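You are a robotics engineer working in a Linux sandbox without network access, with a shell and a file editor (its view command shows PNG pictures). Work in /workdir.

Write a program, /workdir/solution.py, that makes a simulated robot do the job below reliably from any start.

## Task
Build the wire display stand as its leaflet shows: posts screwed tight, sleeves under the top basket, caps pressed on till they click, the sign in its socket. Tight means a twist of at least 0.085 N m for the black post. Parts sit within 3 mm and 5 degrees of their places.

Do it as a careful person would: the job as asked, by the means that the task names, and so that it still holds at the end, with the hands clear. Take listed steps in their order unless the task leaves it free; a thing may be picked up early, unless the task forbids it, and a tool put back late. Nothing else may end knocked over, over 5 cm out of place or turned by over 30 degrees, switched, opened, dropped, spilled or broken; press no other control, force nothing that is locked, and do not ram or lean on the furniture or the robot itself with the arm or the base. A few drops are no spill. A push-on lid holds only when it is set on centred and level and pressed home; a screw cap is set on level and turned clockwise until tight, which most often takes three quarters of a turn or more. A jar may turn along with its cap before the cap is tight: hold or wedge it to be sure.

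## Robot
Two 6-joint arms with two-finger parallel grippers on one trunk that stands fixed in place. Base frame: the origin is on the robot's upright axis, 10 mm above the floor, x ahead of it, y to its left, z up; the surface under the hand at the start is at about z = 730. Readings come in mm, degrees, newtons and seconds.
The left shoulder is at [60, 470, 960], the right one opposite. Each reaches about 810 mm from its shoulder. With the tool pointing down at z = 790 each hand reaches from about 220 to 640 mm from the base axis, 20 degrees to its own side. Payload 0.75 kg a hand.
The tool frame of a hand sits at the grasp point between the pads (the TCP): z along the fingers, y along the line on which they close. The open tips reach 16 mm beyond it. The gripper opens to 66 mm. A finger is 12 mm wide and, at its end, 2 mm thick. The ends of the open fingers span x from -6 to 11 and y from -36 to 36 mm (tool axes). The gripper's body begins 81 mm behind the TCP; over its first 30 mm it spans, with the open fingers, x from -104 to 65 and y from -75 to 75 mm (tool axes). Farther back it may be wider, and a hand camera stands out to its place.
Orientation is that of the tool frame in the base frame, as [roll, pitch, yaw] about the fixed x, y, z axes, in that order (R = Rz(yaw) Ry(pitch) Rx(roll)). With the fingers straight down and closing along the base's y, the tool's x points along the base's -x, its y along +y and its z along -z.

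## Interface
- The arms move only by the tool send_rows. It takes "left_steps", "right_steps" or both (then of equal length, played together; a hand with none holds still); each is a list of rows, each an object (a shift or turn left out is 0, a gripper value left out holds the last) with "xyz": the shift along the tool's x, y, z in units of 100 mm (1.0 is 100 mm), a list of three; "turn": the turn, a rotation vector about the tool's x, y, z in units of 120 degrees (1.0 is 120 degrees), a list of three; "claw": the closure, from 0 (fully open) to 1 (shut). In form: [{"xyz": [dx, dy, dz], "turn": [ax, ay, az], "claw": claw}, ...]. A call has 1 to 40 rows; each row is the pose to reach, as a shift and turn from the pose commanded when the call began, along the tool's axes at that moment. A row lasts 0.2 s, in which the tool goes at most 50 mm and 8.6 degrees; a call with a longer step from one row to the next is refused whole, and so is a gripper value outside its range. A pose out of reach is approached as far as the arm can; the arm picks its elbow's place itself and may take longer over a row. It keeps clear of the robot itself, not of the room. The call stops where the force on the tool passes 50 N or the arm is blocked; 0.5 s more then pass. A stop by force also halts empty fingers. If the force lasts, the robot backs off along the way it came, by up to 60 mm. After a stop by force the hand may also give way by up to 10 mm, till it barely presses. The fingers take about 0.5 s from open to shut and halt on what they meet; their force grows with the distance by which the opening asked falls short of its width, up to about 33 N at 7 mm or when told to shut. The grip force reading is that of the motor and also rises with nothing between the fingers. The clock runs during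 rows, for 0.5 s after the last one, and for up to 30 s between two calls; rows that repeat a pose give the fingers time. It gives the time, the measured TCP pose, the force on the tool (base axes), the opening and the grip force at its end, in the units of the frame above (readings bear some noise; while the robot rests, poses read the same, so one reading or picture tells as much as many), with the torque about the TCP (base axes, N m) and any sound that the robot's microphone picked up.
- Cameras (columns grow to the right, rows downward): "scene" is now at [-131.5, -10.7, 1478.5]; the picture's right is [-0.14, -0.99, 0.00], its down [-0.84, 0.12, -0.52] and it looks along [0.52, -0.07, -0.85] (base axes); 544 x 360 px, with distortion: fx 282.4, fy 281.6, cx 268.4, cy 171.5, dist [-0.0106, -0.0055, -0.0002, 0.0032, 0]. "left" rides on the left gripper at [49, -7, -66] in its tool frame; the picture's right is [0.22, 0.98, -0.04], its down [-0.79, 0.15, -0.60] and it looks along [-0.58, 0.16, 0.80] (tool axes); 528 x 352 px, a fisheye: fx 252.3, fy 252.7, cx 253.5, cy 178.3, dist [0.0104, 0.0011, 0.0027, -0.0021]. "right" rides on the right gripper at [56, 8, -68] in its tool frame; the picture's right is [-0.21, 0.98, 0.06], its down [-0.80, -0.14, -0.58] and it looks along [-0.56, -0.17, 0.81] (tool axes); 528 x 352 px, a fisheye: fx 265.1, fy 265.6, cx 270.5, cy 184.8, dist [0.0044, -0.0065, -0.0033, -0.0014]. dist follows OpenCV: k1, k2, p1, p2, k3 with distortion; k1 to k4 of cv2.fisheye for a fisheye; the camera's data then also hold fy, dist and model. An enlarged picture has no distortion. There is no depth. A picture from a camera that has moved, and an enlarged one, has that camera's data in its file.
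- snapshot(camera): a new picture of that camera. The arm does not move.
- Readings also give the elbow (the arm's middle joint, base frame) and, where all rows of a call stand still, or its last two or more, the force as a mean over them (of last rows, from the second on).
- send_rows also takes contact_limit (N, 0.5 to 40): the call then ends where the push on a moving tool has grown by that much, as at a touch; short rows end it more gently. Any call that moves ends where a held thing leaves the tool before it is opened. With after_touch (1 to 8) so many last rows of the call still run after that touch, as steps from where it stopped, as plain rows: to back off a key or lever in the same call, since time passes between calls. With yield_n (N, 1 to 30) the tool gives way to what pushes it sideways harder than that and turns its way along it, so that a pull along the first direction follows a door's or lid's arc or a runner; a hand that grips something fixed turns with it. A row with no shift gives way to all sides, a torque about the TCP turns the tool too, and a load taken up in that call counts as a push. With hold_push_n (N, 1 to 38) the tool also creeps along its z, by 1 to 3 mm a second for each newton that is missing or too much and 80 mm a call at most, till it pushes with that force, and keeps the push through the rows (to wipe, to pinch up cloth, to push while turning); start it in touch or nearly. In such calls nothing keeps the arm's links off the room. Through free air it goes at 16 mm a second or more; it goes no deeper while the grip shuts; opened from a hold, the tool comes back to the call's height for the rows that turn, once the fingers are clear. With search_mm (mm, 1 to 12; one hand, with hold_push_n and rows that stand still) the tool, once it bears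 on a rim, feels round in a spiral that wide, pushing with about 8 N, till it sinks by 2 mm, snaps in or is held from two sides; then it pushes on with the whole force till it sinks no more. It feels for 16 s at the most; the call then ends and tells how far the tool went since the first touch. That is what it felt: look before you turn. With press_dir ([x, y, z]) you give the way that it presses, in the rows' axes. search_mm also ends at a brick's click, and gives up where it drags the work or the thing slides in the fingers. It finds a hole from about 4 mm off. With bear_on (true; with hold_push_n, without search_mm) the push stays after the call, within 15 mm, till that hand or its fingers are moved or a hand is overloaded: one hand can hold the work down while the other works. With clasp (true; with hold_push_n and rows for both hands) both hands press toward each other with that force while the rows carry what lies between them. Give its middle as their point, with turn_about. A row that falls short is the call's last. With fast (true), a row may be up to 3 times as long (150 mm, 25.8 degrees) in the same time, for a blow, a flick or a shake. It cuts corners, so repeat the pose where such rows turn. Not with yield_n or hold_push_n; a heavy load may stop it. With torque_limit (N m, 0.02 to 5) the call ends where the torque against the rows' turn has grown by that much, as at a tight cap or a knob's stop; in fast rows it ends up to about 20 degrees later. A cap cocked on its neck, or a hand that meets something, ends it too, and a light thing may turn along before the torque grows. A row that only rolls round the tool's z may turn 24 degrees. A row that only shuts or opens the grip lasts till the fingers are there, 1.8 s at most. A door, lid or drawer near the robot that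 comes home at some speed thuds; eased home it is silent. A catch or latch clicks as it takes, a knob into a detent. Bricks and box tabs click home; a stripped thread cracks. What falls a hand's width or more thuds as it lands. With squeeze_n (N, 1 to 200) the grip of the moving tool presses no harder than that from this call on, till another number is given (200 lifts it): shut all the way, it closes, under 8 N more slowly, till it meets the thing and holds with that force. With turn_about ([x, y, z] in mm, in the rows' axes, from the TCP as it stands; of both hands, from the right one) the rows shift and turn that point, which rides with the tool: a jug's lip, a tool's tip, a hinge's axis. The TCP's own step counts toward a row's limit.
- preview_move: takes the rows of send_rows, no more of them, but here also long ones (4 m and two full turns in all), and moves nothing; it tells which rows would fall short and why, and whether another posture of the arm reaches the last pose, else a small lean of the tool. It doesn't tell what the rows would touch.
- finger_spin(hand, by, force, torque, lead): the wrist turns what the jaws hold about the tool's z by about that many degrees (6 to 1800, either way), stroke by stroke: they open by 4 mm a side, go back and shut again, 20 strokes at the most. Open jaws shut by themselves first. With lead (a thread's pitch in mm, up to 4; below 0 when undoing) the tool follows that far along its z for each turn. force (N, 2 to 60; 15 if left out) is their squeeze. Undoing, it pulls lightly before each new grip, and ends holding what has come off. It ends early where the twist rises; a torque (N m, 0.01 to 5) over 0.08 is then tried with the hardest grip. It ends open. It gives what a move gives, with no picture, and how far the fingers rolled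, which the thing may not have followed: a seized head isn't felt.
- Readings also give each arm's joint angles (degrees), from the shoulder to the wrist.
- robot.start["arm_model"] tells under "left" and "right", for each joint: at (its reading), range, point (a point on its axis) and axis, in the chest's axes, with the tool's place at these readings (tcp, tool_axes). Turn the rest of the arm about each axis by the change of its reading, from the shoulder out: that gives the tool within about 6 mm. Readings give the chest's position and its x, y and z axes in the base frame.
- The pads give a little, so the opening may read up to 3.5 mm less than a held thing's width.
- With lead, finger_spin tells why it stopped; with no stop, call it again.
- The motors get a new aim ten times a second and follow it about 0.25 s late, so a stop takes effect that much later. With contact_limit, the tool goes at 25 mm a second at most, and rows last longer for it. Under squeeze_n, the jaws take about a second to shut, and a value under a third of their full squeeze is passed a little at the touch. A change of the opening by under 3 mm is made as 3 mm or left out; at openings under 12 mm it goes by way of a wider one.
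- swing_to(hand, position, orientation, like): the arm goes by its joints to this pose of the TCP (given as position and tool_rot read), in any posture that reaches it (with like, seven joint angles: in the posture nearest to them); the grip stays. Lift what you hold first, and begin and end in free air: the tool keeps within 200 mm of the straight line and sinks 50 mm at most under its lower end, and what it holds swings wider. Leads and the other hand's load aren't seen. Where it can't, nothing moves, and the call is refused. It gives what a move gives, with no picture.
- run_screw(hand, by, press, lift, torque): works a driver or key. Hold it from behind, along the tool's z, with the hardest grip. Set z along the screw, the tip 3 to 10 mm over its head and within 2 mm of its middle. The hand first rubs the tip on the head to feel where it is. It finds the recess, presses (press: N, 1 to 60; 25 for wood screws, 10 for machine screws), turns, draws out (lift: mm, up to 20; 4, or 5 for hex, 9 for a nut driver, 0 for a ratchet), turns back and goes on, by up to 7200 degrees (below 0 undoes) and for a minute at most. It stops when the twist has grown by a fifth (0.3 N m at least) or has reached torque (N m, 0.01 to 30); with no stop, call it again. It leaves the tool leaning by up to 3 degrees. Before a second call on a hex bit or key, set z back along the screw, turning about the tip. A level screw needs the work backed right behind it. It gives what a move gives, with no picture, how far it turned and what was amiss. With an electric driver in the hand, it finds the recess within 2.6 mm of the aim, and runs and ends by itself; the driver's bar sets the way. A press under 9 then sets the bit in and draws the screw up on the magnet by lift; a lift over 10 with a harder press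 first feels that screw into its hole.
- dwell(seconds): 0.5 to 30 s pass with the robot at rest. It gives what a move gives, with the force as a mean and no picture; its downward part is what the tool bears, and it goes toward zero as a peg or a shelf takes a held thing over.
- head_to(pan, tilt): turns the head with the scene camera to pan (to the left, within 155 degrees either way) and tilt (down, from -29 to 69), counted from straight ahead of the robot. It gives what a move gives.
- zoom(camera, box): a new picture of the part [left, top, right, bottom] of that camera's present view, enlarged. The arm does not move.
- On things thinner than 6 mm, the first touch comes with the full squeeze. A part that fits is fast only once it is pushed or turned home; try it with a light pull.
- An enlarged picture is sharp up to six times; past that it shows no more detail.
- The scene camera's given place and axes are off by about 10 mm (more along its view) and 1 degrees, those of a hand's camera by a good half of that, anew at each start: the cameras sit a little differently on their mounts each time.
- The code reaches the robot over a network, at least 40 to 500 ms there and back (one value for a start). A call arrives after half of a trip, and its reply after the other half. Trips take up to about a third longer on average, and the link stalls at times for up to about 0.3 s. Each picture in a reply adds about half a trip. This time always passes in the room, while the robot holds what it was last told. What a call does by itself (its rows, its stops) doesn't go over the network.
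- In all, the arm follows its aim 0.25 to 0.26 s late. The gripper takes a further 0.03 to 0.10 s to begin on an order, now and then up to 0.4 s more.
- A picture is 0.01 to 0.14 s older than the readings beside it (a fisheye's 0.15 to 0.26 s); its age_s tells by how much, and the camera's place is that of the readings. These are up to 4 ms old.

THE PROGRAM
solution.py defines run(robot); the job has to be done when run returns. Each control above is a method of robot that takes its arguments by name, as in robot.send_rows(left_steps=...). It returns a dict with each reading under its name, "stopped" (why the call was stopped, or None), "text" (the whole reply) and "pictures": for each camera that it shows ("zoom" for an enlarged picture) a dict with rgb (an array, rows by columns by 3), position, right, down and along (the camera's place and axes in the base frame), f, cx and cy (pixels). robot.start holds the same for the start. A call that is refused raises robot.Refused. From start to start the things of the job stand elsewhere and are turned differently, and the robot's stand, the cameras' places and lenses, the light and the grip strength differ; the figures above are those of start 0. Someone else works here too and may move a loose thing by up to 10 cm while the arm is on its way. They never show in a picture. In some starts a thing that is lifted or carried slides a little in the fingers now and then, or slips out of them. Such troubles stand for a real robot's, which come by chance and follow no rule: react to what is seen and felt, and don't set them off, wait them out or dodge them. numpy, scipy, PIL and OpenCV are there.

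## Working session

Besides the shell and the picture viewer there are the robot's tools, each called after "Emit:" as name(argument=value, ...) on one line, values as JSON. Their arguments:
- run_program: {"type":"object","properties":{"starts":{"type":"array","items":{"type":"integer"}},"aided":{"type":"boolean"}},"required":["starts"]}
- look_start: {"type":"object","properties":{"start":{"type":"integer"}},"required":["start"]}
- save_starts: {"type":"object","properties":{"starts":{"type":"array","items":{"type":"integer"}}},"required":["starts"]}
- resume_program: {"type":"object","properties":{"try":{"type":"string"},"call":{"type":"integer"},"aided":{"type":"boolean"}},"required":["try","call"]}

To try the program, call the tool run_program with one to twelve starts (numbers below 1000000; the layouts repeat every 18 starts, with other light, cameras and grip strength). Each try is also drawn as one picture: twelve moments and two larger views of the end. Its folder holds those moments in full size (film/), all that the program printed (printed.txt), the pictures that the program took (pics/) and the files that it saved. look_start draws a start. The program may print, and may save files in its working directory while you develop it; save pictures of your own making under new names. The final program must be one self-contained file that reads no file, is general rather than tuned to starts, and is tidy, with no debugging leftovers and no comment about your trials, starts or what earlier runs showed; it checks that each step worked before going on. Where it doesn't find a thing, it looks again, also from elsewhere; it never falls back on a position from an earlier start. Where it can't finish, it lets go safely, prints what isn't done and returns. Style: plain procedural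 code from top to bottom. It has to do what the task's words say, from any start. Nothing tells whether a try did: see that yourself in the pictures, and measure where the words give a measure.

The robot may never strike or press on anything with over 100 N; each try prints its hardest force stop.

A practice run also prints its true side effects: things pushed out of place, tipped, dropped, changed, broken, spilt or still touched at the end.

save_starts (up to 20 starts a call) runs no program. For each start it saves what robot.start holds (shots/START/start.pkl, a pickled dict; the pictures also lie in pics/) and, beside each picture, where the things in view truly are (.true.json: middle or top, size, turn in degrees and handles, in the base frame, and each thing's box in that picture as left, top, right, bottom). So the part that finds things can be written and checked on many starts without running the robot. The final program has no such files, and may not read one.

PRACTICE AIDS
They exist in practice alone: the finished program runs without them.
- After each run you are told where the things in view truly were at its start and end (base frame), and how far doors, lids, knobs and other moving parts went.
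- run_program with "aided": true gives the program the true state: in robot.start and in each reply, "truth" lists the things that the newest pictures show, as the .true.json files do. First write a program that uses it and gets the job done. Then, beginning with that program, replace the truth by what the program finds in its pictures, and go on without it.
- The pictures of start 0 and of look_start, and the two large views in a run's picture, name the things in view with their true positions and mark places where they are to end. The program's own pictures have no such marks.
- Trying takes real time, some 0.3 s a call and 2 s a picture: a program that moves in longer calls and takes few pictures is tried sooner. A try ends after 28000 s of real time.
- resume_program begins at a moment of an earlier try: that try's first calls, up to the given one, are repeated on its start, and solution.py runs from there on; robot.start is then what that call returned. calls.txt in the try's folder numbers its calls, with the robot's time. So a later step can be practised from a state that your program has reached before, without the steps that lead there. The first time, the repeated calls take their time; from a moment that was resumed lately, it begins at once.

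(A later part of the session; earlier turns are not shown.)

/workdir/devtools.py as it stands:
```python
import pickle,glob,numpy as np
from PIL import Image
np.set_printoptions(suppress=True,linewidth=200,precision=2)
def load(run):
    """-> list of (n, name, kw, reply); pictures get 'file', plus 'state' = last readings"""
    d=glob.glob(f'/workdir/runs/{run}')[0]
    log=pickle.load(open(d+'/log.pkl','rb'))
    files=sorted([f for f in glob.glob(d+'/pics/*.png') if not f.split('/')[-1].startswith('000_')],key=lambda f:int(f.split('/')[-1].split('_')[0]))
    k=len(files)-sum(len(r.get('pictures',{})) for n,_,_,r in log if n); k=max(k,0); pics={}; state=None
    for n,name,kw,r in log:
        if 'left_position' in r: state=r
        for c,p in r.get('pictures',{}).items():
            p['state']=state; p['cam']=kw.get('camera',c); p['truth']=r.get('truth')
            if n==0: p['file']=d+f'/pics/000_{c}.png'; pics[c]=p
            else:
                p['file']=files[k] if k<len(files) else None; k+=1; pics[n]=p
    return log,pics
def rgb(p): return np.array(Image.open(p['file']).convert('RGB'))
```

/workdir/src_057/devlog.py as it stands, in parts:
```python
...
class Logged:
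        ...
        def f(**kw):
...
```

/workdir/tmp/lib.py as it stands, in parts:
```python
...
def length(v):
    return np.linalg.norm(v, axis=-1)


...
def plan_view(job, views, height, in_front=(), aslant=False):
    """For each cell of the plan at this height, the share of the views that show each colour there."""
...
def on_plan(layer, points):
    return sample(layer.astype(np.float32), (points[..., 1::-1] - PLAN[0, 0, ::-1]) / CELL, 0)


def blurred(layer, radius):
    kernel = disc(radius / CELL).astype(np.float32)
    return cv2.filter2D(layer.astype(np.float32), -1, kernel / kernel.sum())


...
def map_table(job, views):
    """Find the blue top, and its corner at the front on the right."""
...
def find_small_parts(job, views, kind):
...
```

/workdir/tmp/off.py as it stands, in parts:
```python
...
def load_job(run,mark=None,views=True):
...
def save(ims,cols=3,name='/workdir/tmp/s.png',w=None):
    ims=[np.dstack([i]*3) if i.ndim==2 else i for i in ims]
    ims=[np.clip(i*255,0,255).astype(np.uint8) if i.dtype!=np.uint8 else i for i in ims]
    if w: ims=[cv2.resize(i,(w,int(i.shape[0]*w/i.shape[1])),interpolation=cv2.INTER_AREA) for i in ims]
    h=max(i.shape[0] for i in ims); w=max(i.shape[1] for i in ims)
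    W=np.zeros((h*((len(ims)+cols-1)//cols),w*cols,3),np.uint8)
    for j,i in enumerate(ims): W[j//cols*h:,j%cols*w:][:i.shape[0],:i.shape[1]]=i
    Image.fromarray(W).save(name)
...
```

Emit:
run_program(starts=[184,186,199,200,201,202,203,204,206,207,208,209], aided=true)

```text
start 184: the program ran to its end; ended at 612 s after 402 calls; force stops 0; side effects: none; picture: runs/060_start184/film.png
truly, at the start (base frame, mm): stand base middle [592.0, 39.0, 763.0], turned -95.0 degrees; top basket middle [394.0, 22.0, 743.0], turned -87.0 degrees; price sign middle [527.0, -217.0, 771.0], turned -92.0 degrees; tapered sleeve middle [389.0, -295.0, 744.0], turned -63.0 degrees; tapered sleeve middle [663.0, -217.0, 744.0], turned -164.0 degrees; tapered sleeve middle [324.0, -246.0, 744.0], turned -85.0 degrees; tapered sleeve middle [466.0, -303.0, 744.0], turned 105.0 degrees; black post middle [438.0, 242.0, 807.0], turned -179.0 degrees; post cap middle [320.0, -297.0, 739.0], turned 75.0 degrees; black post middle [481.0, 273.0, 807.0], turned -145.0 degrees; post cap middle [315.0, -170.0, 739.0], turned -172.0 degrees; black post middle [523.0, 304.0, 807.0], turned -42.0 degrees; post cap middle [623.0, -137.0, 739.0], turned 118.0 degrees; black post middle [566.0, 335.0, 807.0], turned -60.0 degrees; post cap middle [643.0, -278.0, 739.0], turned -109.0 degrees; cork parts board middle [450.0, -213.0, 740.0], turned -92.0 degrees
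truly, at the end (base frame, mm): stand base middle [592.0, 39.0, 763.0], turned -95.0 degrees; top basket middle [582.0, 42.0, 783.0], turned -5.0 degrees; price sign middle [527.0, -217.0, 771.0], turned -92.0 degrees; tapered sleeve middle [389.0, -295.0, 744.0], turned -63.0 degrees; tapered sleeve middle [663.0, -217.0, 744.0], turned -164.0 degrees; tapered sleeve middle [339.0, 255.0, 744.0], turned 27.0 degrees; tapered sleeve middle [466.0, -303.0, 744.0], turned 105.0 degrees; black post middle [438.0, 242.0, 807.0], turned -179.0 degrees; post cap middle [320.0, -297.0, 739.0], turned 75.0 degrees; black post middle [481.0, 273.0, 807.0], turned -145.0 degrees; post cap middle [410.0, -40.0, 739.0], turned -14.0 degrees; black post middle [523.0, 304.0, 807.0], turned -42.0 degrees; post cap middle [623.0, -137.0, 739.0], turned 118.0 degrees; black post middle [566.0, 335.0, 807.0], turned -60.0 degrees; post cap middle [643.0, -278.0, 739.0], turned -109.0 degrees; red tray middle [370.0, 419.0, 737.0], turned -93.0 degrees
-- upset: [('sleeve', 99), ('cap', 179)]
Setback: no hand can move the cap as it has to.
Setback: no hand can move the cap as it has to.
Setback: no hand can move the cap as it has to.
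Setback: no hand can move the cap as it has to.
Setback: no hand can move the cap as it has to.
Setback: no hand can move the cap as it has to.
undone: bring the base to the work place []
real 790 s, cpu 144 s

start 186: the program ran to its end; ended at 2223 s after 1451 calls; force stops 0; side effects: none; picture: runs/060_start186/film.png
truly, at the start (base frame, mm): stand base middle [602.0, 71.0, 762.0], turned -87.0 degrees; top basket middle [431.0, 77.0, 742.0], turned 100.0 degrees; price sign middle [576.0, -156.0, 770.0], turned -103.0 degrees; tapered sleeve middle [354.0, -165.0, 743.0], turned -109.0 degrees; tapered sleeve middle [412.0, -214.0, 743.0], turned 171.0 degrees; tapered sleeve middle [685.0, -139.0, 743.0], turned 128.0 degrees; tapered sleeve middle [420.0, -268.0, 743.0], turned -163.0 degrees; black post middle [414.0, 351.0, 805.0], turned 29.0 degrees; post cap middle [360.0, -111.0, 738.0], turned 45.0 degrees; black post middle [454.0, 318.0, 805.0], turned -62.0 degrees; post cap middle [366.0, -270.0, 738.0], turned 82.0 degrees; black post middle [494.0, 285.0, 805.0], turned 71.0 degrees; post cap middle [536.0, -234.0, 738.0], turned -126.0 degrees; black post middle [534.0, 252.0, 805.0], turned -17.0 degrees; post cap middle [340.0, 38.0, 738.0], turned 117.0 degrees; cork parts board middle [500.0, -139.0, 739.0], turned -103.0 degrees
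truly, at the end (base frame, mm): stand base middle [416.0, 68.0, 762.0], turned -107.0 degrees; top basket middle [416.0, 69.0, 892.0], turned -107.0 degrees; price sign middle [478.0, 51.0, 923.0], turned -107.0 degrees; tapered sleeve middle [500.0, 152.0, 890.0], turned -112.0 degrees; tapered sleeve middle [440.0, -47.0, 890.0], turned 156.0 degrees; black post middle [331.0, -15.0, 856.0], turned 171.0 degrees; post cap middle [440.0, -48.0, 926.0], turned 82.0 degrees; black post middle [392.0, 184.0, 856.0], turned 95.0 degrees; post cap middle [392.0, 184.0, 926.0], turned -100.0 degrees; black post middle [501.0, 151.0, 856.0], turned -118.0 degrees; post cap middle [331.0, -15.0, 926.0], turned -129.0 degrees; black post middle [440.0, -48.0, 856.0], turned 115.0 degrees; post cap middle [501.0, 151.0, 926.0], turned 26.0 degrees; post holder middle [474.0, 301.0, 746.0], turned -129.0 degrees; red tray middle [355.0, 492.0, 736.0], turned -114.0 degrees; desk lamp middle [595.0, -478.0, 1118.0], turned -110.0 degrees
Setback: no hand can move the cap as it has to.
-- upset: [('sleeve', 99), ('cap', 90)]
DONE []
real 2557 s, cpu 212 s

start 199: the program ran to its end; ended at 2333 s after 1485 calls; force stops 0; side effects: none; picture: runs/060_start199/film.png
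truly, at the start (base frame, mm): stand base middle [626.0, 73.0, 767.0], turned -102.0 degrees; top basket middle [462.0, 99.0, 746.0], turned -101.0 degrees; price sign middle [552.0, -181.0, 776.0], turned -109.0 degrees; tapered sleeve middle [440.0, -232.0, 747.0], turned 57.0 degrees; tapered sleeve middle [702.0, -142.0, 747.0], turned -108.0 degrees; tapered sleeve middle [621.0, -171.0, 747.0], turned -23.0 degrees; tapered sleeve middle [358.0, -43.0, 747.0], turned -133.0 degrees; black post middle [454.0, 291.0, 811.0], turned -5.0 degrees; post cap middle [512.0, -205.0, 746.0], turned -127.0 degrees; black post middle [505.0, 308.0, 811.0], turned 137.0 degrees; post cap middle [517.0, -164.0, 746.0], turned -52.0 degrees; black post middle [555.0, 325.0, 811.0], turned -111.0 degrees; post cap middle [347.0, -238.0, 743.0], turned 103.0 degrees; black post middle [606.0, 342.0, 811.0], turned 62.0 degrees; post cap middle [361.0, -202.0, 743.0], turned 51.0 degrees; cork parts board middle [477.0, -154.0, 744.0], turned -109.0 degrees
truly, at the end (base frame, mm): stand base middle [420.0, 52.0, 767.0], turned -105.0 degrees; top basket middle [421.0, 53.0, 901.0], turned -105.0 degrees; price sign middle [485.0, 36.0, 932.0], turned 75.0 degrees; tapered sleeve middle [391.0, 170.0, 899.0], turned -86.0 degrees; tapered sleeve middle [504.0, 141.0, 899.0], turned 37.0 degrees; black post middle [504.0, 141.0, 864.0], turned -63.0 degrees; post cap middle [504.0, 141.0, 935.0], turned -16.0 degrees; black post middle [391.0, 170.0, 864.0], turned 95.0 degrees; post cap middle [449.0, -66.0, 935.0], turned 15.0 degrees; black post middle [337.0, -36.0, 864.0], turned 177.0 degrees; post cap middle [391.0, 170.0, 935.0], turned 48.0 degrees; black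 post middle [449.0, -66.0, 864.0], turned -7.0 degrees; post cap middle [337.0, -36.0, 935.0], turned 51.0 degrees; post holder middle [530.0, 316.0, 750.0], turned -71.0 degrees; red tray middle [422.0, 506.0, 740.0], turned -77.0 degrees; desk lamp middle [590.0, -442.0, 1123.0], turned -106.0 degrees
truly, parts that move: desk lamp switch slides from 0 (shut) to 2 (open) mm: -0 at the start, -0 to -0 on the way, -0 at the end; ink pad lid turns from 0 (shut) to 175 (open) degrees: -0 at the start, -0 to -0 on the way, -0 at the end
Setback: no hand can move the cap as it has to.
-- upset: [('sleeve', 93)]
Setback: the left arm finds no clear way.
DONE []
real 2643 s, cpu 216 s

start 200: the program ran to its end; ended at 2437 s after 1603 calls; force stops 0; side effects: none; picture: runs/060_start200/film.png
truly, at the start (base frame, mm): stand base middle [644.0, 149.0, 769.0], turned -80.0 degrees; top basket middle [458.0, 157.0, 748.0], turned -90.0 degrees; price sign middle [548.0, -42.0, 777.0], turned -78.0 degrees; tapered sleeve middle [324.0, 61.0, 749.0], turned 34.0 degrees; tapered sleeve middle [314.0, -127.0, 749.0], turned -161.0 degrees; tapered sleeve middle [422.0, -174.0, 749.0], turned -42.0 degrees; tapered sleeve middle [530.0, -142.0, 749.0], turned 17.0 degrees; black post middle [511.0, 418.0, 814.0], turned 32.0 degrees; post cap middle [341.0, -87.0, 744.0], turned 177.0 degrees; black post middle [562.0, 401.0, 814.0], turned -151.0 degrees; black post middle [614.0, 384.0, 814.0], turned -13.0 degrees; post cap middle [356.0, -166.0, 744.0], turned -5.0 degrees; black post middle [666.0, 368.0, 814.0], turned 30.0 degrees; post cap middle [665.0, -146.0, 744.0], turned -178.0 degrees; cork parts board middle [469.0,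 -59.0, 745.0], turned -78.0 degrees; desk lamp middle [535.0, -419.0, 1124.0], turned -123.0 degrees
truly, at the end (base frame, mm): stand base middle [443.0, 205.0, 769.0], turned -110.0 degrees; top basket middle [444.0, 204.0, 905.0], turned -110.0 degrees; price sign middle [506.0, 180.0, 937.0], turned -110.0 degrees; tapered sleeve middle [537.0, 286.0, 903.0], turned 91.0 degrees; black post middle [536.0, 287.0, 867.0], turned -69.0 degrees; post cap middle [425.0, 328.0, 940.0], turned -29.0 degrees; black post middle [350.0, 124.0, 867.0], turned 92.0 degrees; post cap middle [536.0, 286.0, 940.0], turned 19.0 degrees; black post middle [425.0, 328.0, 867.0], turned -119.0 degrees; post cap middle [350.0, 124.0, 940.0], turned 149.0 degrees; black post middle [461.0, 83.0, 867.0], turned -97.0 degrees; post cap middle [461.0, 83.0, 940.0], turned -118.0 degrees; desk lamp middle [535.0, -419.0, 1124.0], turned -123.0 degrees; desk lamp switch middle [571.0, -498.0, 918.0], slid to -0.0 (shut 0.0, open 2.0); post holder middle [588.0, 393.0, 752.0], turned -108.0 degrees; ink pad lid middle [456.0, -704.0, 909.0], turned to -0.0 degrees (shut 0.0, open 175.0)
truly, parts that move: ink pad lid turns from 0 (shut) to 175 (open) degrees: -0 at the start, -0 to -0 on the way, -0 at the end; desk lamp switch slides from 0 (shut) to 2 (open) mm: -0 at the start, -0 to -0 on the way, -0 at the end
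-- upset: [('sleeve', 98), ('cap', 180)]
DONE []
real 2620 s, cpu 213 s

start 201: the program ran to its end; ended at 2369 s after 1651 calls; force stops 0; side effects: none; picture: runs/060_start201/film.png
truly, at the start (base frame, mm): stand base middle [589.0, 102.0, 770.0], turned 78.0 degrees; top basket middle [398.0, 102.0, 749.0], turned -86.0 degrees; price sign middle [513.0, -143.0, 778.0], turned -97.0 degrees; tapered sleeve middle [617.0, -114.0, 750.0], turned -45.0 degrees; tapered sleeve middle [306.0, -103.0, 750.0], turned -62.0 degrees; tapered sleeve middle [392.0, -217.0, 750.0], turned -173.0 degrees; tapered sleeve middle [590.0, -203.0, 750.0], turned 126.0 degrees; black post middle [405.0, 336.0, 813.0], turned -8.0 degrees; post cap middle [443.0, -166.0, 749.0], turned 122.0 degrees; black post middle [453.0, 356.0, 813.0], turned 26.0 degrees; post cap middle [546.0, -64.0, 745.0], turned 93.0 degrees; black post middle [501.0, 376.0, 813.0], turned -40.0 degrees; post cap middle [417.0, -131.0, 749.0], turned 4.0 degrees; black post middle [550.0, 396.0, 813.0], turned -144.0 degrees; post cap middle [318.0, -195.0, 745.0], turned -94.0 degrees; cork parts board middle [436.0, -134.0, 746.0], turned -97.0 degrees
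truly, at the end (base frame, mm): stand base middle [371.0, 57.0, 770.0], turned 80.0 degrees; top basket middle [372.0, 58.0, 900.0], turned -100.0 degrees; price sign middle [434.0, 48.0, 930.0], turned -100.0 degrees; tapered sleeve middle [298.0, -36.0, 898.0], turned -27.0 degrees; tapered sleeve middle [410.0, -55.0, 898.0], turned 123.0 degrees; black post middle [410.0, -55.0, 864.0], turned 161.0 degrees; post cap middle [410.0, -55.0, 933.0], turned -162.0 degrees; black post middle [332.0, 170.0, 864.0], turned -160.0 degrees; post cap middle [332.0, 170.0, 933.0], turned 103.0 degrees; black post middle [298.0, -36.0, 864.0], turned 94.0 degrees; post cap middle [298.0, -36.0, 933.0], turned 37.0 degrees; black post middle [444.0, 151.0, 864.0], turned 36.0 degrees; post cap middle [444.0, 151.0, 933.0], turned -146.0 degrees; desk lamp middle [484.0, -443.0, 1126.0], turned -148.0 degrees; desk lamp switch middle [483.0, -529.0, 920.0], slid to -0.0 (shut 0.0, open 2.0); post holder middle [476.0, 367.0, 753.0], turned -68.0 degrees
truly, parts that move: desk lamp switch slides from 0 (shut) to 2 (open) mm: -0 at the start, -0 to -0 on the way, -0 at the end
-- upset: [('sleeve', 98), ('cap', 180)]
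Setback: the cap is not where it was.
DONE []
real 2633 s, cpu 224 s

start 202: the program ran to its end; ended at 2381 s after 1508 calls; force stops 0; side effects: none; picture: runs/060_start202/film.png
truly, at the start (base frame, mm): stand base middle [592.0, 39.0, 763.0], turned -95.0 degrees; top basket middle [394.0, 22.0, 743.0], turned -87.0 degrees; price sign middle [527.0, -217.0, 771.0], turned -93.0 degrees; tapered sleeve middle [388.0, -295.0, 744.0], turned -63.0 degrees; tapered sleeve middle [663.0, -217.0, 744.0], turned -164.0 degrees; tapered sleeve middle [323.0, -246.0, 744.0], turned -85.0 degrees; tapered sleeve middle [466.0, -303.0, 744.0], turned 105.0 degrees; black post middle [438.0, 242.0, 807.0], turned -179.0 degrees; post cap middle [320.0, -297.0, 739.0], turned 75.0 degrees; black post middle [481.0, 273.0, 807.0], turned -145.0 degrees; post cap middle [315.0, -170.0, 739.0], turned -172.0 degrees; black post middle [523.0, 304.0, 807.0], turned -42.0 degrees; post cap middle [623.0, -137.0, 739.0], turned 118.0 degrees; black post middle [566.0, 335.0, 807.0], turned -60.0 degrees; post cap middle [643.0, -278.0, 739.0], turned -109.0 degrees; cork parts board middle [449.0, -214.0, 740.0], turned -93.0 degrees
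truly, at the end (base frame, mm): stand base middle [386.0, 30.0, 763.0], turned -94.0 degrees; top basket middle [387.0, 29.0, 894.0], turned -94.0 degrees; price sign middle [451.0, 24.0, 925.0], turned -95.0 degrees; tapered sleeve middle [435.0, -80.0, 893.0], turned -82.0 degrees; tapered sleeve middle [451.0, 130.0, 893.0], turned 164.0 degrees; tapered sleeve middle [321.0, -71.0, 893.0], turned 96.0 degrees; black post middle [435.0, -79.0, 858.0], turned -43.0 degrees; post cap middle [321.0, -71.0, 928.0], turned 71.0 degrees; black post middle [321.0, -71.0, 858.0], turned -24.0 degrees; post cap middle [451.0, 130.0, 928.0], turned 171.0 degrees; black post middle [451.0, 130.0, 858.0], turned 87.0 degrees; post cap middle [337.0, 139.0, 928.0], turned 129.0 degrees; black post middle [337.0, 139.0, 858.0], turned 81.0 degrees; post cap middle [435.0, -79.0, 928.0], turned -53.0 degrees; red tray middle [370.0, 419.0, 737.0], turned -93.0 degrees; desk lamp middle [525.0, -512.0, 1119.0], turned -72.0 degrees
truly, parts that move: desk lamp switch slides from 0 (shut) to 2 (open) mm: -0 at the start, -0 to -0 on the way, -0 at the end; ink pad lid turns from 0 (shut) to 175 (open) degrees: -0 at the start, -0 to -0 on the way, -0 at the end
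-- upset: [('sleeve', 99), ('cap', 179)]
Setback: the sleeve is not where it was.
DONE []
real 2585 s, cpu 211 s

start 203: the program ran to its end; ended at 1931 s after 1469 calls; force stops 0; side effects: none; picture: runs/060_start203/film.png
truly, at the start (base frame, mm): stand base middle [605.0, -51.0, 775.0], turned -80.0 degrees; top basket middle [426.0, -1.0, 754.0], turned -77.0 degrees; price sign middle [542.0, -268.0, 783.0], turned -100.0 degrees; tapered sleeve middle [462.0, -346.0, 755.0], turned 83.0 degrees; tapered sleeve middle [684.0, -296.0, 755.0], turned 65.0 degrees; tapered sleeve middle [488.0, -147.0, 755.0], turned -148.0 degrees; tapered sleeve middle [325.0, -326.0, 755.0], turned 180.0 degrees; black post middle [514.0, 192.0, 818.0], turned -165.0 degrees; post cap middle [568.0, -334.0, 750.0], turned -104.0 degrees; black post middle [567.0, 190.0, 818.0], turned -83.0 degrees; post cap middle [396.0, -345.0, 750.0], turned 24.0 degrees; black post middle [620.0, 188.0, 818.0], turned -84.0 degrees; post cap middle [425.0, -157.0, 750.0], turned -3.0 degrees; black post middle [673.0, 185.0, 818.0], turned 165.0 degrees; post cap middle [617.0, -278.0, 750.0], turned 30.0 degrees; cork parts board middle [466.0, -254.0, 751.0], turned -100.0 degrees
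truly, at the end (base frame, mm): stand base middle [389.0, 21.0, 775.0], turned -94.0 degrees; top basket middle [389.0, 21.0, 907.0], turned -94.0 degrees; price sign middle [453.0, 17.0, 937.0], turned -94.0 degrees; tapered sleeve middle [324.0, -80.0, 905.0], turned 112.0 degrees; tapered sleeve middle [439.0, -89.0, 905.0], turned 179.0 degrees; black post middle [454.0, 122.0, 870.0], turned 149.0 degrees; black post middle [339.0, 130.0, 870.0], turned -125.0 degrees; post cap middle [454.0, 122.0, 940.0], turned -152.0 degrees; black post middle [324.0, -80.0, 870.0], turned -159.0 degrees; black post middle [439.0, -89.0, 870.0], turned 118.0 degrees; post cap middle [439.0, -89.0, 940.0], turned -5.0 degrees; red tray middle [438.0, 415.0, 748.0], turned -96.0 degrees; cork parts board middle [466.0, -254.0, 751.0], turned -100.0 degrees; desk lamp middle [521.0, -507.0, 1130.0], turned -128.0 degrees; price block middle [410.0, 586.0, 763.0], turned -45.0 degrees; post holder middle [593.0, 189.0, 758.0], turned -92.0 degrees
truly, parts that move: light switch rocker turns from -7 (shut) to 7 (open) degrees: 7 at the start, 7 to 7 on the way, 7 at the end
Setback: the cap does not stand where it was put.
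-- upset: [('sleeve', 98), ('cap', 90)]
DONE []
real 2287 s, cpu 196 s

start 204: the program ran to its end; ended at 2385 s after 1573 calls; force stops 0; side effects: none; picture: runs/060_start204/film.png
truly, at the start (base frame, mm): stand base middle [602.0, 71.0, 762.0], turned -87.0 degrees; top basket middle [431.0, 77.0, 742.0], turned 100.0 degrees; price sign middle [576.0, -156.0, 770.0], turned -103.0 degrees; tapered sleeve middle [354.0, -165.0, 743.0], turned -109.0 degrees; tapered sleeve middle [412.0, -214.0, 743.0], turned 171.0 degrees; tapered sleeve middle [685.0, -139.0, 743.0], turned 128.0 degrees; tapered sleeve middle [420.0, -268.0, 743.0], turned -163.0 degrees; black post middle [414.0, 351.0, 805.0], turned 29.0 degrees; post cap middle [360.0, -111.0, 738.0], turned 45.0 degrees; black post middle [454.0, 318.0, 805.0], turned -62.0 degrees; post cap middle [366.0, -270.0, 738.0], turned 82.0 degrees; black post middle [494.0, 285.0, 805.0], turned 71.0 degrees; post cap middle [536.0, -234.0, 738.0], turned -126.0 degrees; black post middle [534.0, 252.0, 805.0], turned -17.0 degrees; post cap middle [340.0, 38.0, 738.0], turned 117.0 degrees; post holder middle [474.0, 301.0, 746.0], turned -129.0 degrees
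truly, at the end (base frame, mm): stand base middle [389.0, 62.0, 762.0], turned -93.0 degrees; top basket middle [390.0, 63.0, 892.0], turned -93.0 degrees; price sign middle [455.0, 60.0, 923.0], turned -93.0 degrees; tapered sleeve middle [441.0, -44.0, 890.0], turned 150.0 degrees; black post middle [327.0, -39.0, 856.0], turned 160.0 degrees; post cap middle [441.0, -45.0, 926.0], turned -54.0 degrees; black post middle [452.0, 163.0, 856.0], turned 99.0 degrees; post cap middle [338.0, 169.0, 926.0], turned -122.0 degrees; black post middle [338.0, 169.0, 856.0], turned -139.0 degrees; post cap middle [327.0, -39.0, 926.0], turned -130.0 degrees; black post middle [441.0, -45.0, 856.0], turned 123.0 degrees; post cap middle [452.0, 163.0, 926.0], turned -130.0 degrees; post holder middle [474.0, 301.0, 746.0], turned -129.0 degrees; red tray middle [355.0, 492.0, 736.0], turned -114.0 degrees; desk lamp middle [595.0, -478.0, 1118.0], turned -110.0 degrees; cork parts board middle [502.0, -139.0, 739.0], turned -102.0 degrees
truly, parts that move: desk lamp switch slides from 0 (shut) to 2 (open) mm: -0 at the start, -0 to -0 on the way, -0 at the end
Setback: no hand can move the cap as it has to.
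-- upset: [('sleeve', 99), ('cap', 90)]
DONE []
real 2632 s, cpu 259 s

start 206: the program ran to its end; ended at 2081 s after 1597 calls; force stops 0; side effects: none; picture: runs/060_start206/film.png
truly, at the start (base frame, mm): stand base middle [624.0, -133.0, 774.0], turned -98.0 degrees; top basket middle [451.0, -102.0, 753.0], turned -94.0 degrees; price sign middle [555.0, -322.0, 782.0], turned -98.0 degrees; tapered sleeve middle [342.0, -285.0, 754.0], turned 75.0 degrees; tapered sleeve middle [489.0, -424.0, 754.0], turned 49.0 degrees; tapered sleeve middle [653.0, -294.0, 754.0], turned 147.0 degrees; tapered sleeve middle [643.0, -354.0, 754.0], turned 114.0 degrees; black post middle [444.0, 99.0, 817.0], turned -13.0 degrees; post cap middle [562.0, -371.0, 753.0], turned -111.0 degrees; black post middle [495.0, 86.0, 817.0], turned -84.0 degrees; post cap middle [344.0, -398.0, 749.0], turned -33.0 degrees; black post middle [546.0, 74.0, 817.0], turned -103.0 degrees; post cap middle [348.0, -140.0, 749.0], turned -101.0 degrees; black post middle [597.0, 62.0, 817.0], turned 24.0 degrees; post cap middle [559.0, -432.0, 749.0], turned -43.0 degrees; post holder middle [521.0, 80.0, 757.0], turned -103.0 degrees
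truly, at the end (base frame, mm): stand base middle [420.0, -15.0, 774.0], turned -89.0 degrees; top basket middle [419.0, -15.0, 905.0], turned -88.0 degrees; price sign middle [483.0, -13.0, 936.0], turned 91.0 degrees; tapered sleeve middle [480.0, -118.0, 903.0], turned -172.0 degrees; black post middle [360.0, 89.0, 869.0], turned -89.0 degrees; black post middle [475.0, 91.0, 869.0], turned -137.0 degrees; post cap middle [480.0, -119.0, 939.0], turned -91.0 degrees; black post middle [365.0, -121.0, 869.0], turned 151.0 degrees; black post middle [480.0, -119.0, 869.0], turned -84.0 degrees; red tray middle [447.0, 385.0, 748.0], turned -81.0 degrees; cork parts board middle [481.0, -310.0, 750.0], turned -98.0 degrees; price block middle [502.0, 469.0, 763.0], turned -78.0 degrees; desk lamp middle [536.0, -580.0, 1130.0], turned -141.0 degrees; post holder middle [526.0, 120.0, 757.0], turned -121.0 degrees; folded orange t-shirt middle [638.0, 387.0, 771.0]; folded orange t-shirt middle [644.0, 394.0, 751.0]
truly, parts that move: desk lamp switch slides from 0 (shut) to 2 (open) mm: -0 at the start, -0 to -0 on the way, -0 at the end
-- upset: [('sleeve', 99), ('cap', 179)]
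DONE []
real 2475 s, cpu 213 s

start 207: the program ran to its end; ended at 1366 s after 866 calls; force stops 0; side effects: none; picture: runs/060_start207/film.png
truly, at the start (base frame, mm): stand base middle [607.0, 82.0, 779.0], turned -79.0 degrees; top basket middle [425.0, 115.0, 759.0], turned -95.0 degrees; price sign middle [528.0, -160.0, 787.0], turned -102.0 degrees; tapered sleeve middle [675.0, -158.0, 760.0], turned 15.0 degrees; tapered sleeve middle [465.0, -107.0, 763.0], turned -62.0 degrees; tapered sleeve middle [495.0, -243.0, 760.0], turned 163.0 degrees; tapered sleeve middle [473.0, -163.0, 763.0], turned -86.0 degrees; black post middle [467.0, 373.0, 822.0], turned -16.0 degrees; post cap middle [407.0, -34.0, 755.0], turned 89.0 degrees; black post middle [515.0, 352.0, 822.0], turned 132.0 degrees; post cap middle [314.0, -240.0, 755.0], turned 38.0 degrees; black post middle [563.0, 331.0, 822.0], turned -126.0 degrees; post cap middle [357.0, -230.0, 755.0], turned 128.0 degrees; black post middle [610.0, 310.0, 822.0], turned -36.0 degrees; post cap middle [318.0, -142.0, 755.0], turned -19.0 degrees; cork parts board middle [453.0, -144.0, 756.0], turned -102.0 degrees
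truly, at the end (base frame, mm): stand base middle [607.0, 82.0, 779.0], turned -79.0 degrees; top basket middle [425.0, 115.0, 759.0], turned -95.0 degrees; price sign middle [528.0, -160.0, 787.0], turned -102.0 degrees; tapered sleeve middle [675.0, -158.0, 760.0], turned 15.0 degrees; tapered sleeve middle [465.0, -107.0, 763.0], turned -62.0 degrees; tapered sleeve middle [473.0, -163.0, 763.0], turned -86.0 degrees; black post middle [467.0, 373.0, 822.0], turned -16.0 degrees; post cap middle [407.0, -34.0, 755.0], turned 89.0 degrees; black post middle [515.0, 352.0, 822.0], turned 132.0 degrees; black post middle [563.0, 331.0, 822.0], turned -126.0 degrees; black post middle [610.0, 310.0, 822.0], turned -36.0 degrees; post cap middle [318.0, -142.0, 755.0], turned -19.0 degrees; desk lamp middle [557.0, -425.0, 1135.0], turned -96.0 degrees; post holder middle [539.0, 342.0, 763.0], turned -114.0 degrees; red tray middle [370.0, 559.0, 753.0], turned -101.0 degrees; cork parts board middle [453.0, -144.0, 756.0], turned -102.0 degrees
truly, parts that move: desk lamp switch slides from 0 (shut) to 2 (open) mm: -0 at the start, -0 to -0 on the way, -0 at the end; ink pad lid turns from 0 (shut) to 175 (open) degrees: -0 at the start, -0 to -0 on the way, -0 at the end
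Setback: not all the parts are to be seen.
Setback: not all the parts are to be seen.
Setback: not all the parts are to be seen.
Setback: not all the parts are to be seen.
Setback: not all the parts are to be seen.
Setback: not all the parts are to be seen.
real 1411 s, cpu 282 s

start 208: the program ran to its end; ended at 2093 s after 1532 calls; force stops 0; side effects: none; picture: runs/060_start208/film.png
truly, at the start (base frame, mm): stand base middle [595.0, 23.0, 770.0], turned -90.0 degrees; top basket middle [415.0, 7.0, 750.0], turned -85.0 degrees; price sign middle [561.0, -214.0, 779.0], turned -81.0 degrees; tapered sleeve middle [649.0, -133.0, 751.0], turned 158.0 degrees; tapered sleeve middle [674.0, -209.0, 751.0], turned -18.0 degrees; tapered sleeve middle [545.0, -306.0, 751.0], turned 118.0 degrees; tapered sleeve middle [482.0, -253.0, 754.0], turned 50.0 degrees; black post middle [462.0, 271.0, 815.0], turned 25.0 degrees; post cap middle [444.0, -229.0, 750.0], turned 56.0 degrees; black post middle [512.0, 250.0, 815.0], turned 102.0 degrees; post cap middle [347.0, -248.0, 746.0], turned 101.0 degrees; black post middle [561.0, 230.0, 815.0], turned -110.0 degrees; post cap middle [483.0, -144.0, 746.0], turned 95.0 degrees; black post middle [611.0, 210.0, 815.0], turned 105.0 degrees; post cap middle [658.0, -256.0, 746.0], turned -144.0 degrees; post holder middle [536.0, 240.0, 753.0], turned -112.0 degrees
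truly, at the end (base frame, mm): stand base middle [395.0, -5.0, 770.0], turned -91.0 degrees; top basket middle [395.0, -6.0, 904.0], turned -91.0 degrees; price sign middle [461.0, -7.0, 935.0], turned -91.0 degrees; tapered sleeve middle [451.0, -113.0, 902.0], turned -168.0 degrees; tapered sleeve middle [335.0, -111.0, 902.0], turned 113.0 degrees; black post middle [335.0, -111.0, 867.0], turned -171.0 degrees; black post middle [340.0, 103.0, 867.0], turned -82.0 degrees; post cap middle [456.0, 100.0, 938.0], turned 115.0 degrees; black post middle [456.0, 100.0, 867.0], turned 81.0 degrees; post cap middle [451.0, -113.0, 938.0], turned 121.0 degrees; black post middle [451.0, -113.0, 867.0], turned -88.0 degrees; red tray middle [385.0, 424.0, 744.0], turned -83.0 degrees; price block middle [312.0, 513.0, 758.0], turned -114.0 degrees; cork parts board middle [497.0, -224.0, 747.0], turned -69.0 degrees; post holder middle [536.0, 240.0, 753.0], turned -112.0 degrees; folded orange t-shirt middle [568.0, 482.0, 767.0]
-- upset: [('sleeve', 98), ('cap', 180)]
DONE []
real 2397 s, cpu 174 s

start 209: the program ran to its end; ended at 2302 s after 1683 calls; force stops 0; side effects: none; picture: runs/060_start209/film.png
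truly, at the start (base frame, mm): stand base middle [605.0, 48.0, 769.0], turned -69.0 degrees; top basket middle [437.0, -24.0, 749.0], turned -80.0 degrees; price sign middle [564.0, -195.0, 777.0], turned -82.0 degrees; black post middle [487.0, 225.0, 811.0], turned -49.0 degrees; black post middle [532.0, 250.0, 811.0], turned 119.0 degrees; black post middle [576.0, 274.0, 811.0], turned -15.0 degrees; black post middle [621.0, 299.0, 811.0], turned 42.0 degrees; hold tag middle [414.0, -875.0, 898.0], turned -83.0 degrees; price block middle [351.0, 533.0, 757.0], turned -115.0 degrees; ink pad lid middle [584.0, -771.0, 912.0], turned to -0.0 degrees (shut 0.0, open 175.0); ink pad middle [584.0, -771.0, 904.0], turned 58.0 degrees; folded orange t-shirt middle [519.0, 513.0, 767.0]; folded orange t-shirt middle [521.0, 521.0, 748.0]; red tray middle [364.0, 431.0, 744.0], turned -98.0 degrees; rubber stamp middle [579.0, -973.0, 937.0], turned -60.0 degrees; desk lamp middle [615.0, -530.0, 1126.0], turned -104.0 degrees
truly, at the end (base frame, mm): stand base middle [409.0, 3.0, 769.0], turned -93.0 degrees; top basket middle [408.0, 4.0, 896.0], turned -93.0 degrees; price sign middle [471.0, 1.0, 926.0], turned -93.0 degrees; tapered sleeve middle [348.0, -95.0, 894.0], turned 69.0 degrees; tapered sleeve middle [359.0, 108.0, 894.0], turned -70.0 degrees; tapered sleeve middle [459.0, -102.0, 894.0], turned -22.0 degrees; black post middle [348.0, -95.0, 861.0], turned 156.0 degrees; post cap middle [459.0, -101.0, 929.0], turned -42.0 degrees; black post middle [359.0, 108.0, 861.0], turned -144.0 degrees; black post middle [459.0, -101.0, 861.0], turned -32.0 degrees; post cap middle [470.0, 102.0, 929.0], turned 40.0 degrees; red tray middle [364.0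, 431.0, 744.0], turned -98.0 degrees; price block middle [351.0, 533.0, 757.0], turned -115.0 degrees; cork parts board middle [491.0, -205.0, 746.0], turned -82.0 degrees; post holder middle [553.0, 262.0, 753.0], turned -62.0 degrees; folded orange t-shirt middle [519.0, 513.0, 767.0]
truly, parts that move: ink pad lid turns from 0 (shut) to 175 (open) degrees: -0 at the start, -0 to -0 on the way, -0 at the end; desk lamp switch slides from 0 (shut) to 2 (open) mm: -0 at the start, -0 to -0 on the way, -0 at the end
-- upset: [('sleeve', 99), ('cap', 180)]
Setback: the cap is not where it was.
DONE []
real 2626 s, cpu 232 s
```

```bash
cd /workdir && grep -v '  fit' runs/060_start207/notes.txt | cut -c1-200 | sed -n 1,40p; sed -n '/^def map_fixtures/,/^def look_over/p;/^def read_views/,/^def survey/p' src/survey.py;  sed -n '1,/^def find_bands/p' src/survey.py
```

```text
5 shelves [(0.87, 504), (0.92, 411)]
47 cal left 10 16 [0.2  0.62 0.12 0.31 0.31 0.56] [ 0.03  0.35 -0.36 -4.02  0.87 -0.75]
109 cal right 12 13 [0.19 0.25 0.12 0.41 0.31 0.54] [ 0.07  0.19 -0.37  0.17  0.32 -0.76]
109 MARK cal
149 found sign [0.55, 0.2, 0.14, 0.13, 0.11] [0.9 0.  0.  0.  0. ]
149 found post [0.68, 0.58, 0.57, 0.52] [0.68 0.78 0.75 0.72]
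149 found sleeve [0.78, 0.65, 0.5] [0.71 0.74 0.59]
149 found cap [0.98, 0.96, 0.93, 0.93, 0.35, 0.35, 0.33] [0.57 0.68 0.74 0.75 0.26 0.44 0.35]
188 found sign [0.6, 0.2, 0.2, 0.11, 0.11] [0.94 0.93 0.08 0.   0.   0.  ]
188 found post [0.59, 0.59, 0.58, 0.57] [0.76 0.66 0.73 0.71 0.7  0.66 0.72 0.77]
188 found sleeve [0.78, 0.73, 0.55] [0.81 0.71 0.69 0.7  0.49 0.6 ]
188 found cap [0.99, 0.97, 0.95, 0.95, 0.38, 0.3, 0.25] [0.68 0.65 0.63 0.54 0.53 0.61 0.67 0.68 0.37 0.29 0.27]
231 found sign [0.52, 0.19, 0.16, 0.14] [0.94 0.93 0.   0.04 0.  ]
231 found post [0.63, 0.6, 0.58, 0.51] [0.76 0.74 0.7  0.63 0.62 0.71 0.71 0.77]
231 found sleeve [0.77, 0.66, 0.5] [0.8  0.72 0.65 0.72 0.53 0.6 ]
231 found cap [0.98, 0.97, 0.93, 0.93, 0.37, 0.32, 0.26] [0.69 0.74 0.67 0.61 0.62 0.65 0.67 0.73 0.38 0.28 0.26]
231 TROUBLE survey <run_path>.Trouble: not all the parts are to be seen
276 found sign [0.66, 0.18, 0.17, 0.13, 0.1] [0.83 0.82 0.07 0.   0.06 0.  ]
276 found post [0.64, 0.56, 0.55, 0.52] [0.79 0.7  0.77 0.77 0.68 0.76 0.79 0.61]
276 found sleeve [0.79, 0.73, 0.47, 0.22] [0.81 0.85 0.58 0.53 0.51 0.58 0.15]
276 found cap [0.98, 0.95, 0.93, 0.93, 0.34, 0.32, 0.29] [0.72 0.7  0.77 0.64 0.64 0.77 0.72 0.71 0.23 0.34 0.41]
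316 found sign [0.7, 0.21, 0.17, 0.11, 0.1] [0.86 0.86 0.   0.   0.   0.  ]
316 found post [0.61, 0.57, 0.57, 0.44] [0.79 0.7  0.75 0.69 0.73 0.69 0.81 0.68]
316 found sleeve [0.8, 0.75, 0.54, 0.22] [0.72 0.79 0.59 0.56 0.56 0.57 0.29]
316 found cap [0.99, 0.97, 0.95, 0.95, 0.34, 0.32, 0.29] [0.65 0.68 0.66 0.58 0.54 0.65 0.7  0.65 0.23 0.32 0.42]
361 found sign [0.65, 0.16, 0.15, 0.11, 0.1] [0.86 0.86 0.16 0.   0.04 0.  ]
361 found post [0.59, 0.59, 0.52, 0.45] [0.76 0.72 0.7  0.69 0.69 0.71 0.76 0.68]
361 found sleeve [0.76, 0.65, 0.48] [0.79 0.72 0.62 0.7  0.53 0.59]
361 found cap [0.99, 0.97, 0.95, 0.95, 0.41, 0.25, 0.24, 0.22] [0.72 0.65 0.66 0.55 0.55 0.66 0.64 0.71 0.27 0.27 0.38 0.29]
361 TROUBLE survey <run_path>.Trouble: not all the parts are to be seen
400 found sign [0.62, 0.16, 0.16, 0.12, 0.12] [0.89 0.89 0.   0.05 0.   0.  ]
400 found post [0.68, 0.66, 0.62, 0.54] [0.8  0.8  0.71 0.7  0.62 0.78 0.76 0.71]
400 found sleeve [0.78, 0.77, 0.5] [0.8  0.71 0.58 0.6  0.54 0.6 ]
400 found cap [0.98, 0.96, 0.94, 0.93, 0.34, 0.29, 0.27] [0.72 0.75 0.76 0.61 0.6  0.74 0.74 0.77 0.29 0.3  0.37]
441 found sign [0.68, 0.21, 0.16, 0.12, 0.12] [0.89 0.88 0.04 0.   0.   0.  ]
441 found post [0.68, 0.63, 0.62, 0.55] [0.76 0.78 0.64 0.69 0.74 0.68 0.68 0.67]
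441 found sleeve [0.78, 0.71, 0.5] [0.8  0.73 0.61 0.69 0.47 0.58]
441 found cap [0.99, 0.97, 0.95, 0.95, 0.34, 0.29, 0.25] [0.69 0.62 0.67 0.57 0.59 0.62 0.67 0.69 0.29 0.29 0.39]
487 found sign [0.62, 0.17, 0.15, 0.12, 0.11] [0.92 0.92 0.04 0.   0.04 0.  ]
487 found post [0.68, 0.62, 0.61, 0.58] [0.74 0.72 0.7  0.7  0.71 0.68 0.68 0.71]
def map_fixtures(job, views):
    """Make obstacles of all else on the table: the posts' holder, the board with the sign's blocks, the leaflet.

    Once the work has begun, the known ones are only followed to where they may have been pushed.
    """
    taken = (plan_view(job, views, 0)[..., BLUE] < 0.08) & (inland(job) > 0)
    seen = []
    for patch in patches(ndimage.binary_opening(taken, disc(20 / CELL))):
        centre, size, yaw = cv2.minAreaRect(PLAN[patch].astype(np.float32))
        frame = pose(rot_z(yaw + 90 * (size[0] > size[1])), [*centre, job["table"]])
        riders = {thing["kind"]: thing for thing in in_state(job["things"], "loose") if on_plan(patch, thing["pose"][:3, 3]) > 0.5}
        top = HOLDER_TOP if "post" in riders else BOARD_TOP if "sign" in riders else 120 if centre[0] > 720 else 70
        seen.append({"pose": frame, "state": "loose", "boxes": [(np.eye(4), np.sort(size) / 2 + CELL * (top != HOLDER_TOP), top)]})
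        if top == BOARD_TOP and not job["begun"]:
            job["board"] = seen[-1]
            job["board"]["boxes"].append((inverse(frame) @ riders["sign"]["pose"], (32, 11), 17))
    if not job["begun"]:
        job["fixtures"] = seen
    for fixture in job["fixtures"]:
        for other in seen:
            gap = pose_gap(other["pose"], fixture["pose"])
            if 8 < length(gap[:2]) + abs(wrap(gap[5], 180)) < 140 and np.abs(other["boxes"][0][1] - fixture["boxes"][0][1]).max() < 11:
                fixture["pose"] = shift(gap[:3]) @ fixture["pose"] @ pose(rot_z(wrap(gap[5], 180)))
                note(job, "fixture moved", fixture["boxes"][0][1:], gap)  #dev


def look_over(job, places, cameras):
def read_views(job, views, ruled_out):
    """Give the loose and the lost parts the places at which the views show them."""
    for kind in WANTED:
        parts = in_state(things_of(job, kind), "loose") + in_state(things_of(job, kind), "lost")
        known = [part["pose"] for part in in_state(parts, "loose")]
        built_in = [part["pose"] for part in in_state(things_of(job, kind), "placed", "seated", "fitted")]
        for part in parts:
            part["state"] = "lost"
        for part, (share, frame) in zip(parts, find_kind(job, views, kind, known, built_in + ruled_out.get(kind, [])) if parts else ()):
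            part.update(pose=frame, state="loose", doubt=doubt_of(0.3, 1.0), likeness=share)
    map_fixtures(job, views)


def survey(job):


# ---------------------------------------------------------------- finding the parts

CELL = 3.0
PLAN = np.stack(np.meshgrid(np.arange(240, 870, CELL), np.arange(-620, 620, CELL), indexing="ij"), -1)
BLUE, GREY, RED, DARK = range(4)
BOARD_TOP = 4.0
HOLDER_TOP = 33.0


def colour_masks(pic):
    if "masks" not in pic:
        red, green, blue = np.moveaxis(np.log(tints(pic)), -1, 0)
        pic["masks"] = np.uint8(255) * np.stack([(np.abs(red - blue) < 0.13) & (np.abs(green) < 0.5),
                                 (red - blue > 0.16) & (red - blue < 0.58) & (green > -0.45),
                                 is_red(tints(pic), 0.4), green < -0.8], -1)
    return pic["masks"]


def plan_view(job, views, height, in_front=(), aslant=False):
    """For each cell of the plan at this height, the share of the views that show each colour there."""
    points = np.insert(PLAN, 2, job["table"] + height, axis=-1).astype(np.float32)
    total, weights = 0.0, 0.0
    for pic in views:
        pixels, sight = pixels_of(pic, points), pic["pose"][:3, 3] - points
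        past_side_table = apply(inverse(job["corner"]), points + sight * (160 - height) / sight[..., 2:])[..., 1] > -20
        weight = (sample(covered_by(job, pic, in_front), pixels, 255) == 0) * past_side_table * (300 / length(sight)) ** 2
        weight *= 2 * unit(sight)[..., 0] ** 2 if aslant else 1
        total, weights = total + sample(colour_masks(pic), pixels) * weight[..., None], weights + weight
    return (total / 255 / (weights[..., None] + 0.2)).astype(np.float32)


def on_plan(layer, points):
    return sample(layer.astype(np.float32), (points[..., 1::-1] - PLAN[0, 0, ::-1]) / CELL, 0)


def blurred(layer, radius):
    kernel = disc(radius / CELL).astype(np.float32)
    return cv2.filter2D(layer.astype(np.float32), -1, kernel / kernel.sum())


def patches(mask):
    labels, count = ndimage.label(mask)
    return sorted((labels == label + 1 for label in range(count)), key=np.sum, reverse=True)


def peaks(score, least, apart):
    """The places where a score is highest, best first."""
    found, score = [], score * (PLAN[..., 0] < 790)
    while score.max() > least and len(found) < 8:
        gaps = length(PLAN - PLAN[np.unravel_index(score.argmax(), score.shape)])
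        weight = np.maximum(score - 0.7 * score.max(), 0) * (gaps < 10)
        found.append(np.tensordot(weight, PLAN, 2) / weight.sum())
        PEAKS.append(round(float(score.max()), 2))  #dev
        score = score * (gaps > apart)
    return found
PEAKS = []  #dev


def map_table(job, views):
    """Find the blue top, and its corner at the front on the right."""
    blue = ndimage.binary_opening(plan_view(job, views, 0)[..., BLUE] > 0.4)
    cells = PLAN[blue & patches(ndimage.binary_dilation(blue, iterations=2))[0]]
    hull = cv2.convexHull(cells.astype(np.float32))[:, 0]
    turns = rot_z(np.arange(-10, 10.1, 0.25))[:, :2, :2]
    turn = turns[np.argmax(((hull - cells.mean(0)) @ turns).min(1) @ [2, 1])]
    job["corner"] = pose(rot_z(yaw_of(turn)), np.append(turn @ (hull @ turn).min(0), 0))


def inland(job):
    """How far each cell of the plan lies from the table's front and right edges."""
    return ((PLAN - job["corner"][:2, 3]) @ job["corner"][:2, :2]).min(-1)


def find_bars(job, layer, half, beside, least):
    """Frames on the table whose x axes run along narrow bars in a layer, with nothing at the given distances beside them."""
    cells, yaws = PLAN[layer > max(1.5 * least, np.sort(layer, axis=None)[-700])], np.arange(-180, 0, 3.0)
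    if not len(cells):
        return []
    frames = pose(rot_z(yaws), np.insert(cells, 2, job["table"], axis=1)[:, None])
    along, *aside = (on_plan(layer, apply(frames, grid(np.linspace(-half, half, 16), ys, (0,)) * job["scale"])).mean(-1)
                     for ys in ((-1.5, 1.5), -np.array(beside), beside))
    score = along - 1.5 * np.maximum(*aside)
    found = []
    while score.max() > least and len(found) < 5:
        PEAKS.append(round(float(score.max()), 2))  #dev
        found.append(frames[np.unravel_index(score.argmax(), score.shape)])
        score[length(cells - found[-1][:2, 3]) < 70] = 0
    return found


def find_bands(job, views, height):
```

```bash
cd /workdir/tmp && cat > w2.py <<'EOF'
from off import *
job=load_job('060_start207','cal')
job['middle']=job['base']['pose'][1,3]
more=[job['pic'](k) for k,p in job['ex']['pics'].items() if p.get('model')=='fisheye' and 109<k<=149]
views=job['views']+more
map_table(job,views); print(job['corner'][:2,3], len(views))
L=plan_view(job,views,11)
for p in ([675,-158],[465,-107],[495,-243],[473,-163]): print(p,[on_plan(blurred(L[...,c],7),np.array([p+[0]],float)) for c in range(4)])
print([f[:2,3] for f in find_small_parts(job,views,'sleeve')])
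pl=L[::-1,::-1][...,[2,1,0]][:, 180:]
near=sorted(views,key=lambda p:length(p['pose'][:3,3]-[473,-163,760]))[:5]
save([cv2.resize(pl,None,fx=2,fy=2)]+[p['rgb'] for p in near],3,w=480)
EOF
python w2.py
```

```text
[ 274.87 -263.41] 33
[675, -158] [array([0.], dtype=float32), array([0.78], dtype=float32), array([0.], dtype=float32), array([0.13], dtype=float32)]
[465, -107] [array([0.], dtype=float32), array([0.4], dtype=float32), array([0.], dtype=float32), array([0.22], dtype=float32)]
[495, -243] [array([0.], dtype=float32), array([0.7], dtype=float32), array([0.], dtype=float32), array([0.2], dtype=float32)]
[473, -163] [array([0.], dtype=float32), array([0.15], dtype=float32), array([0.], dtype=float32), array([0.17], dtype=float32)]
[array([ 668.71, -154.78]), array([ 490.5 , -240.07]), array([ 463.14, -100.82])]
```

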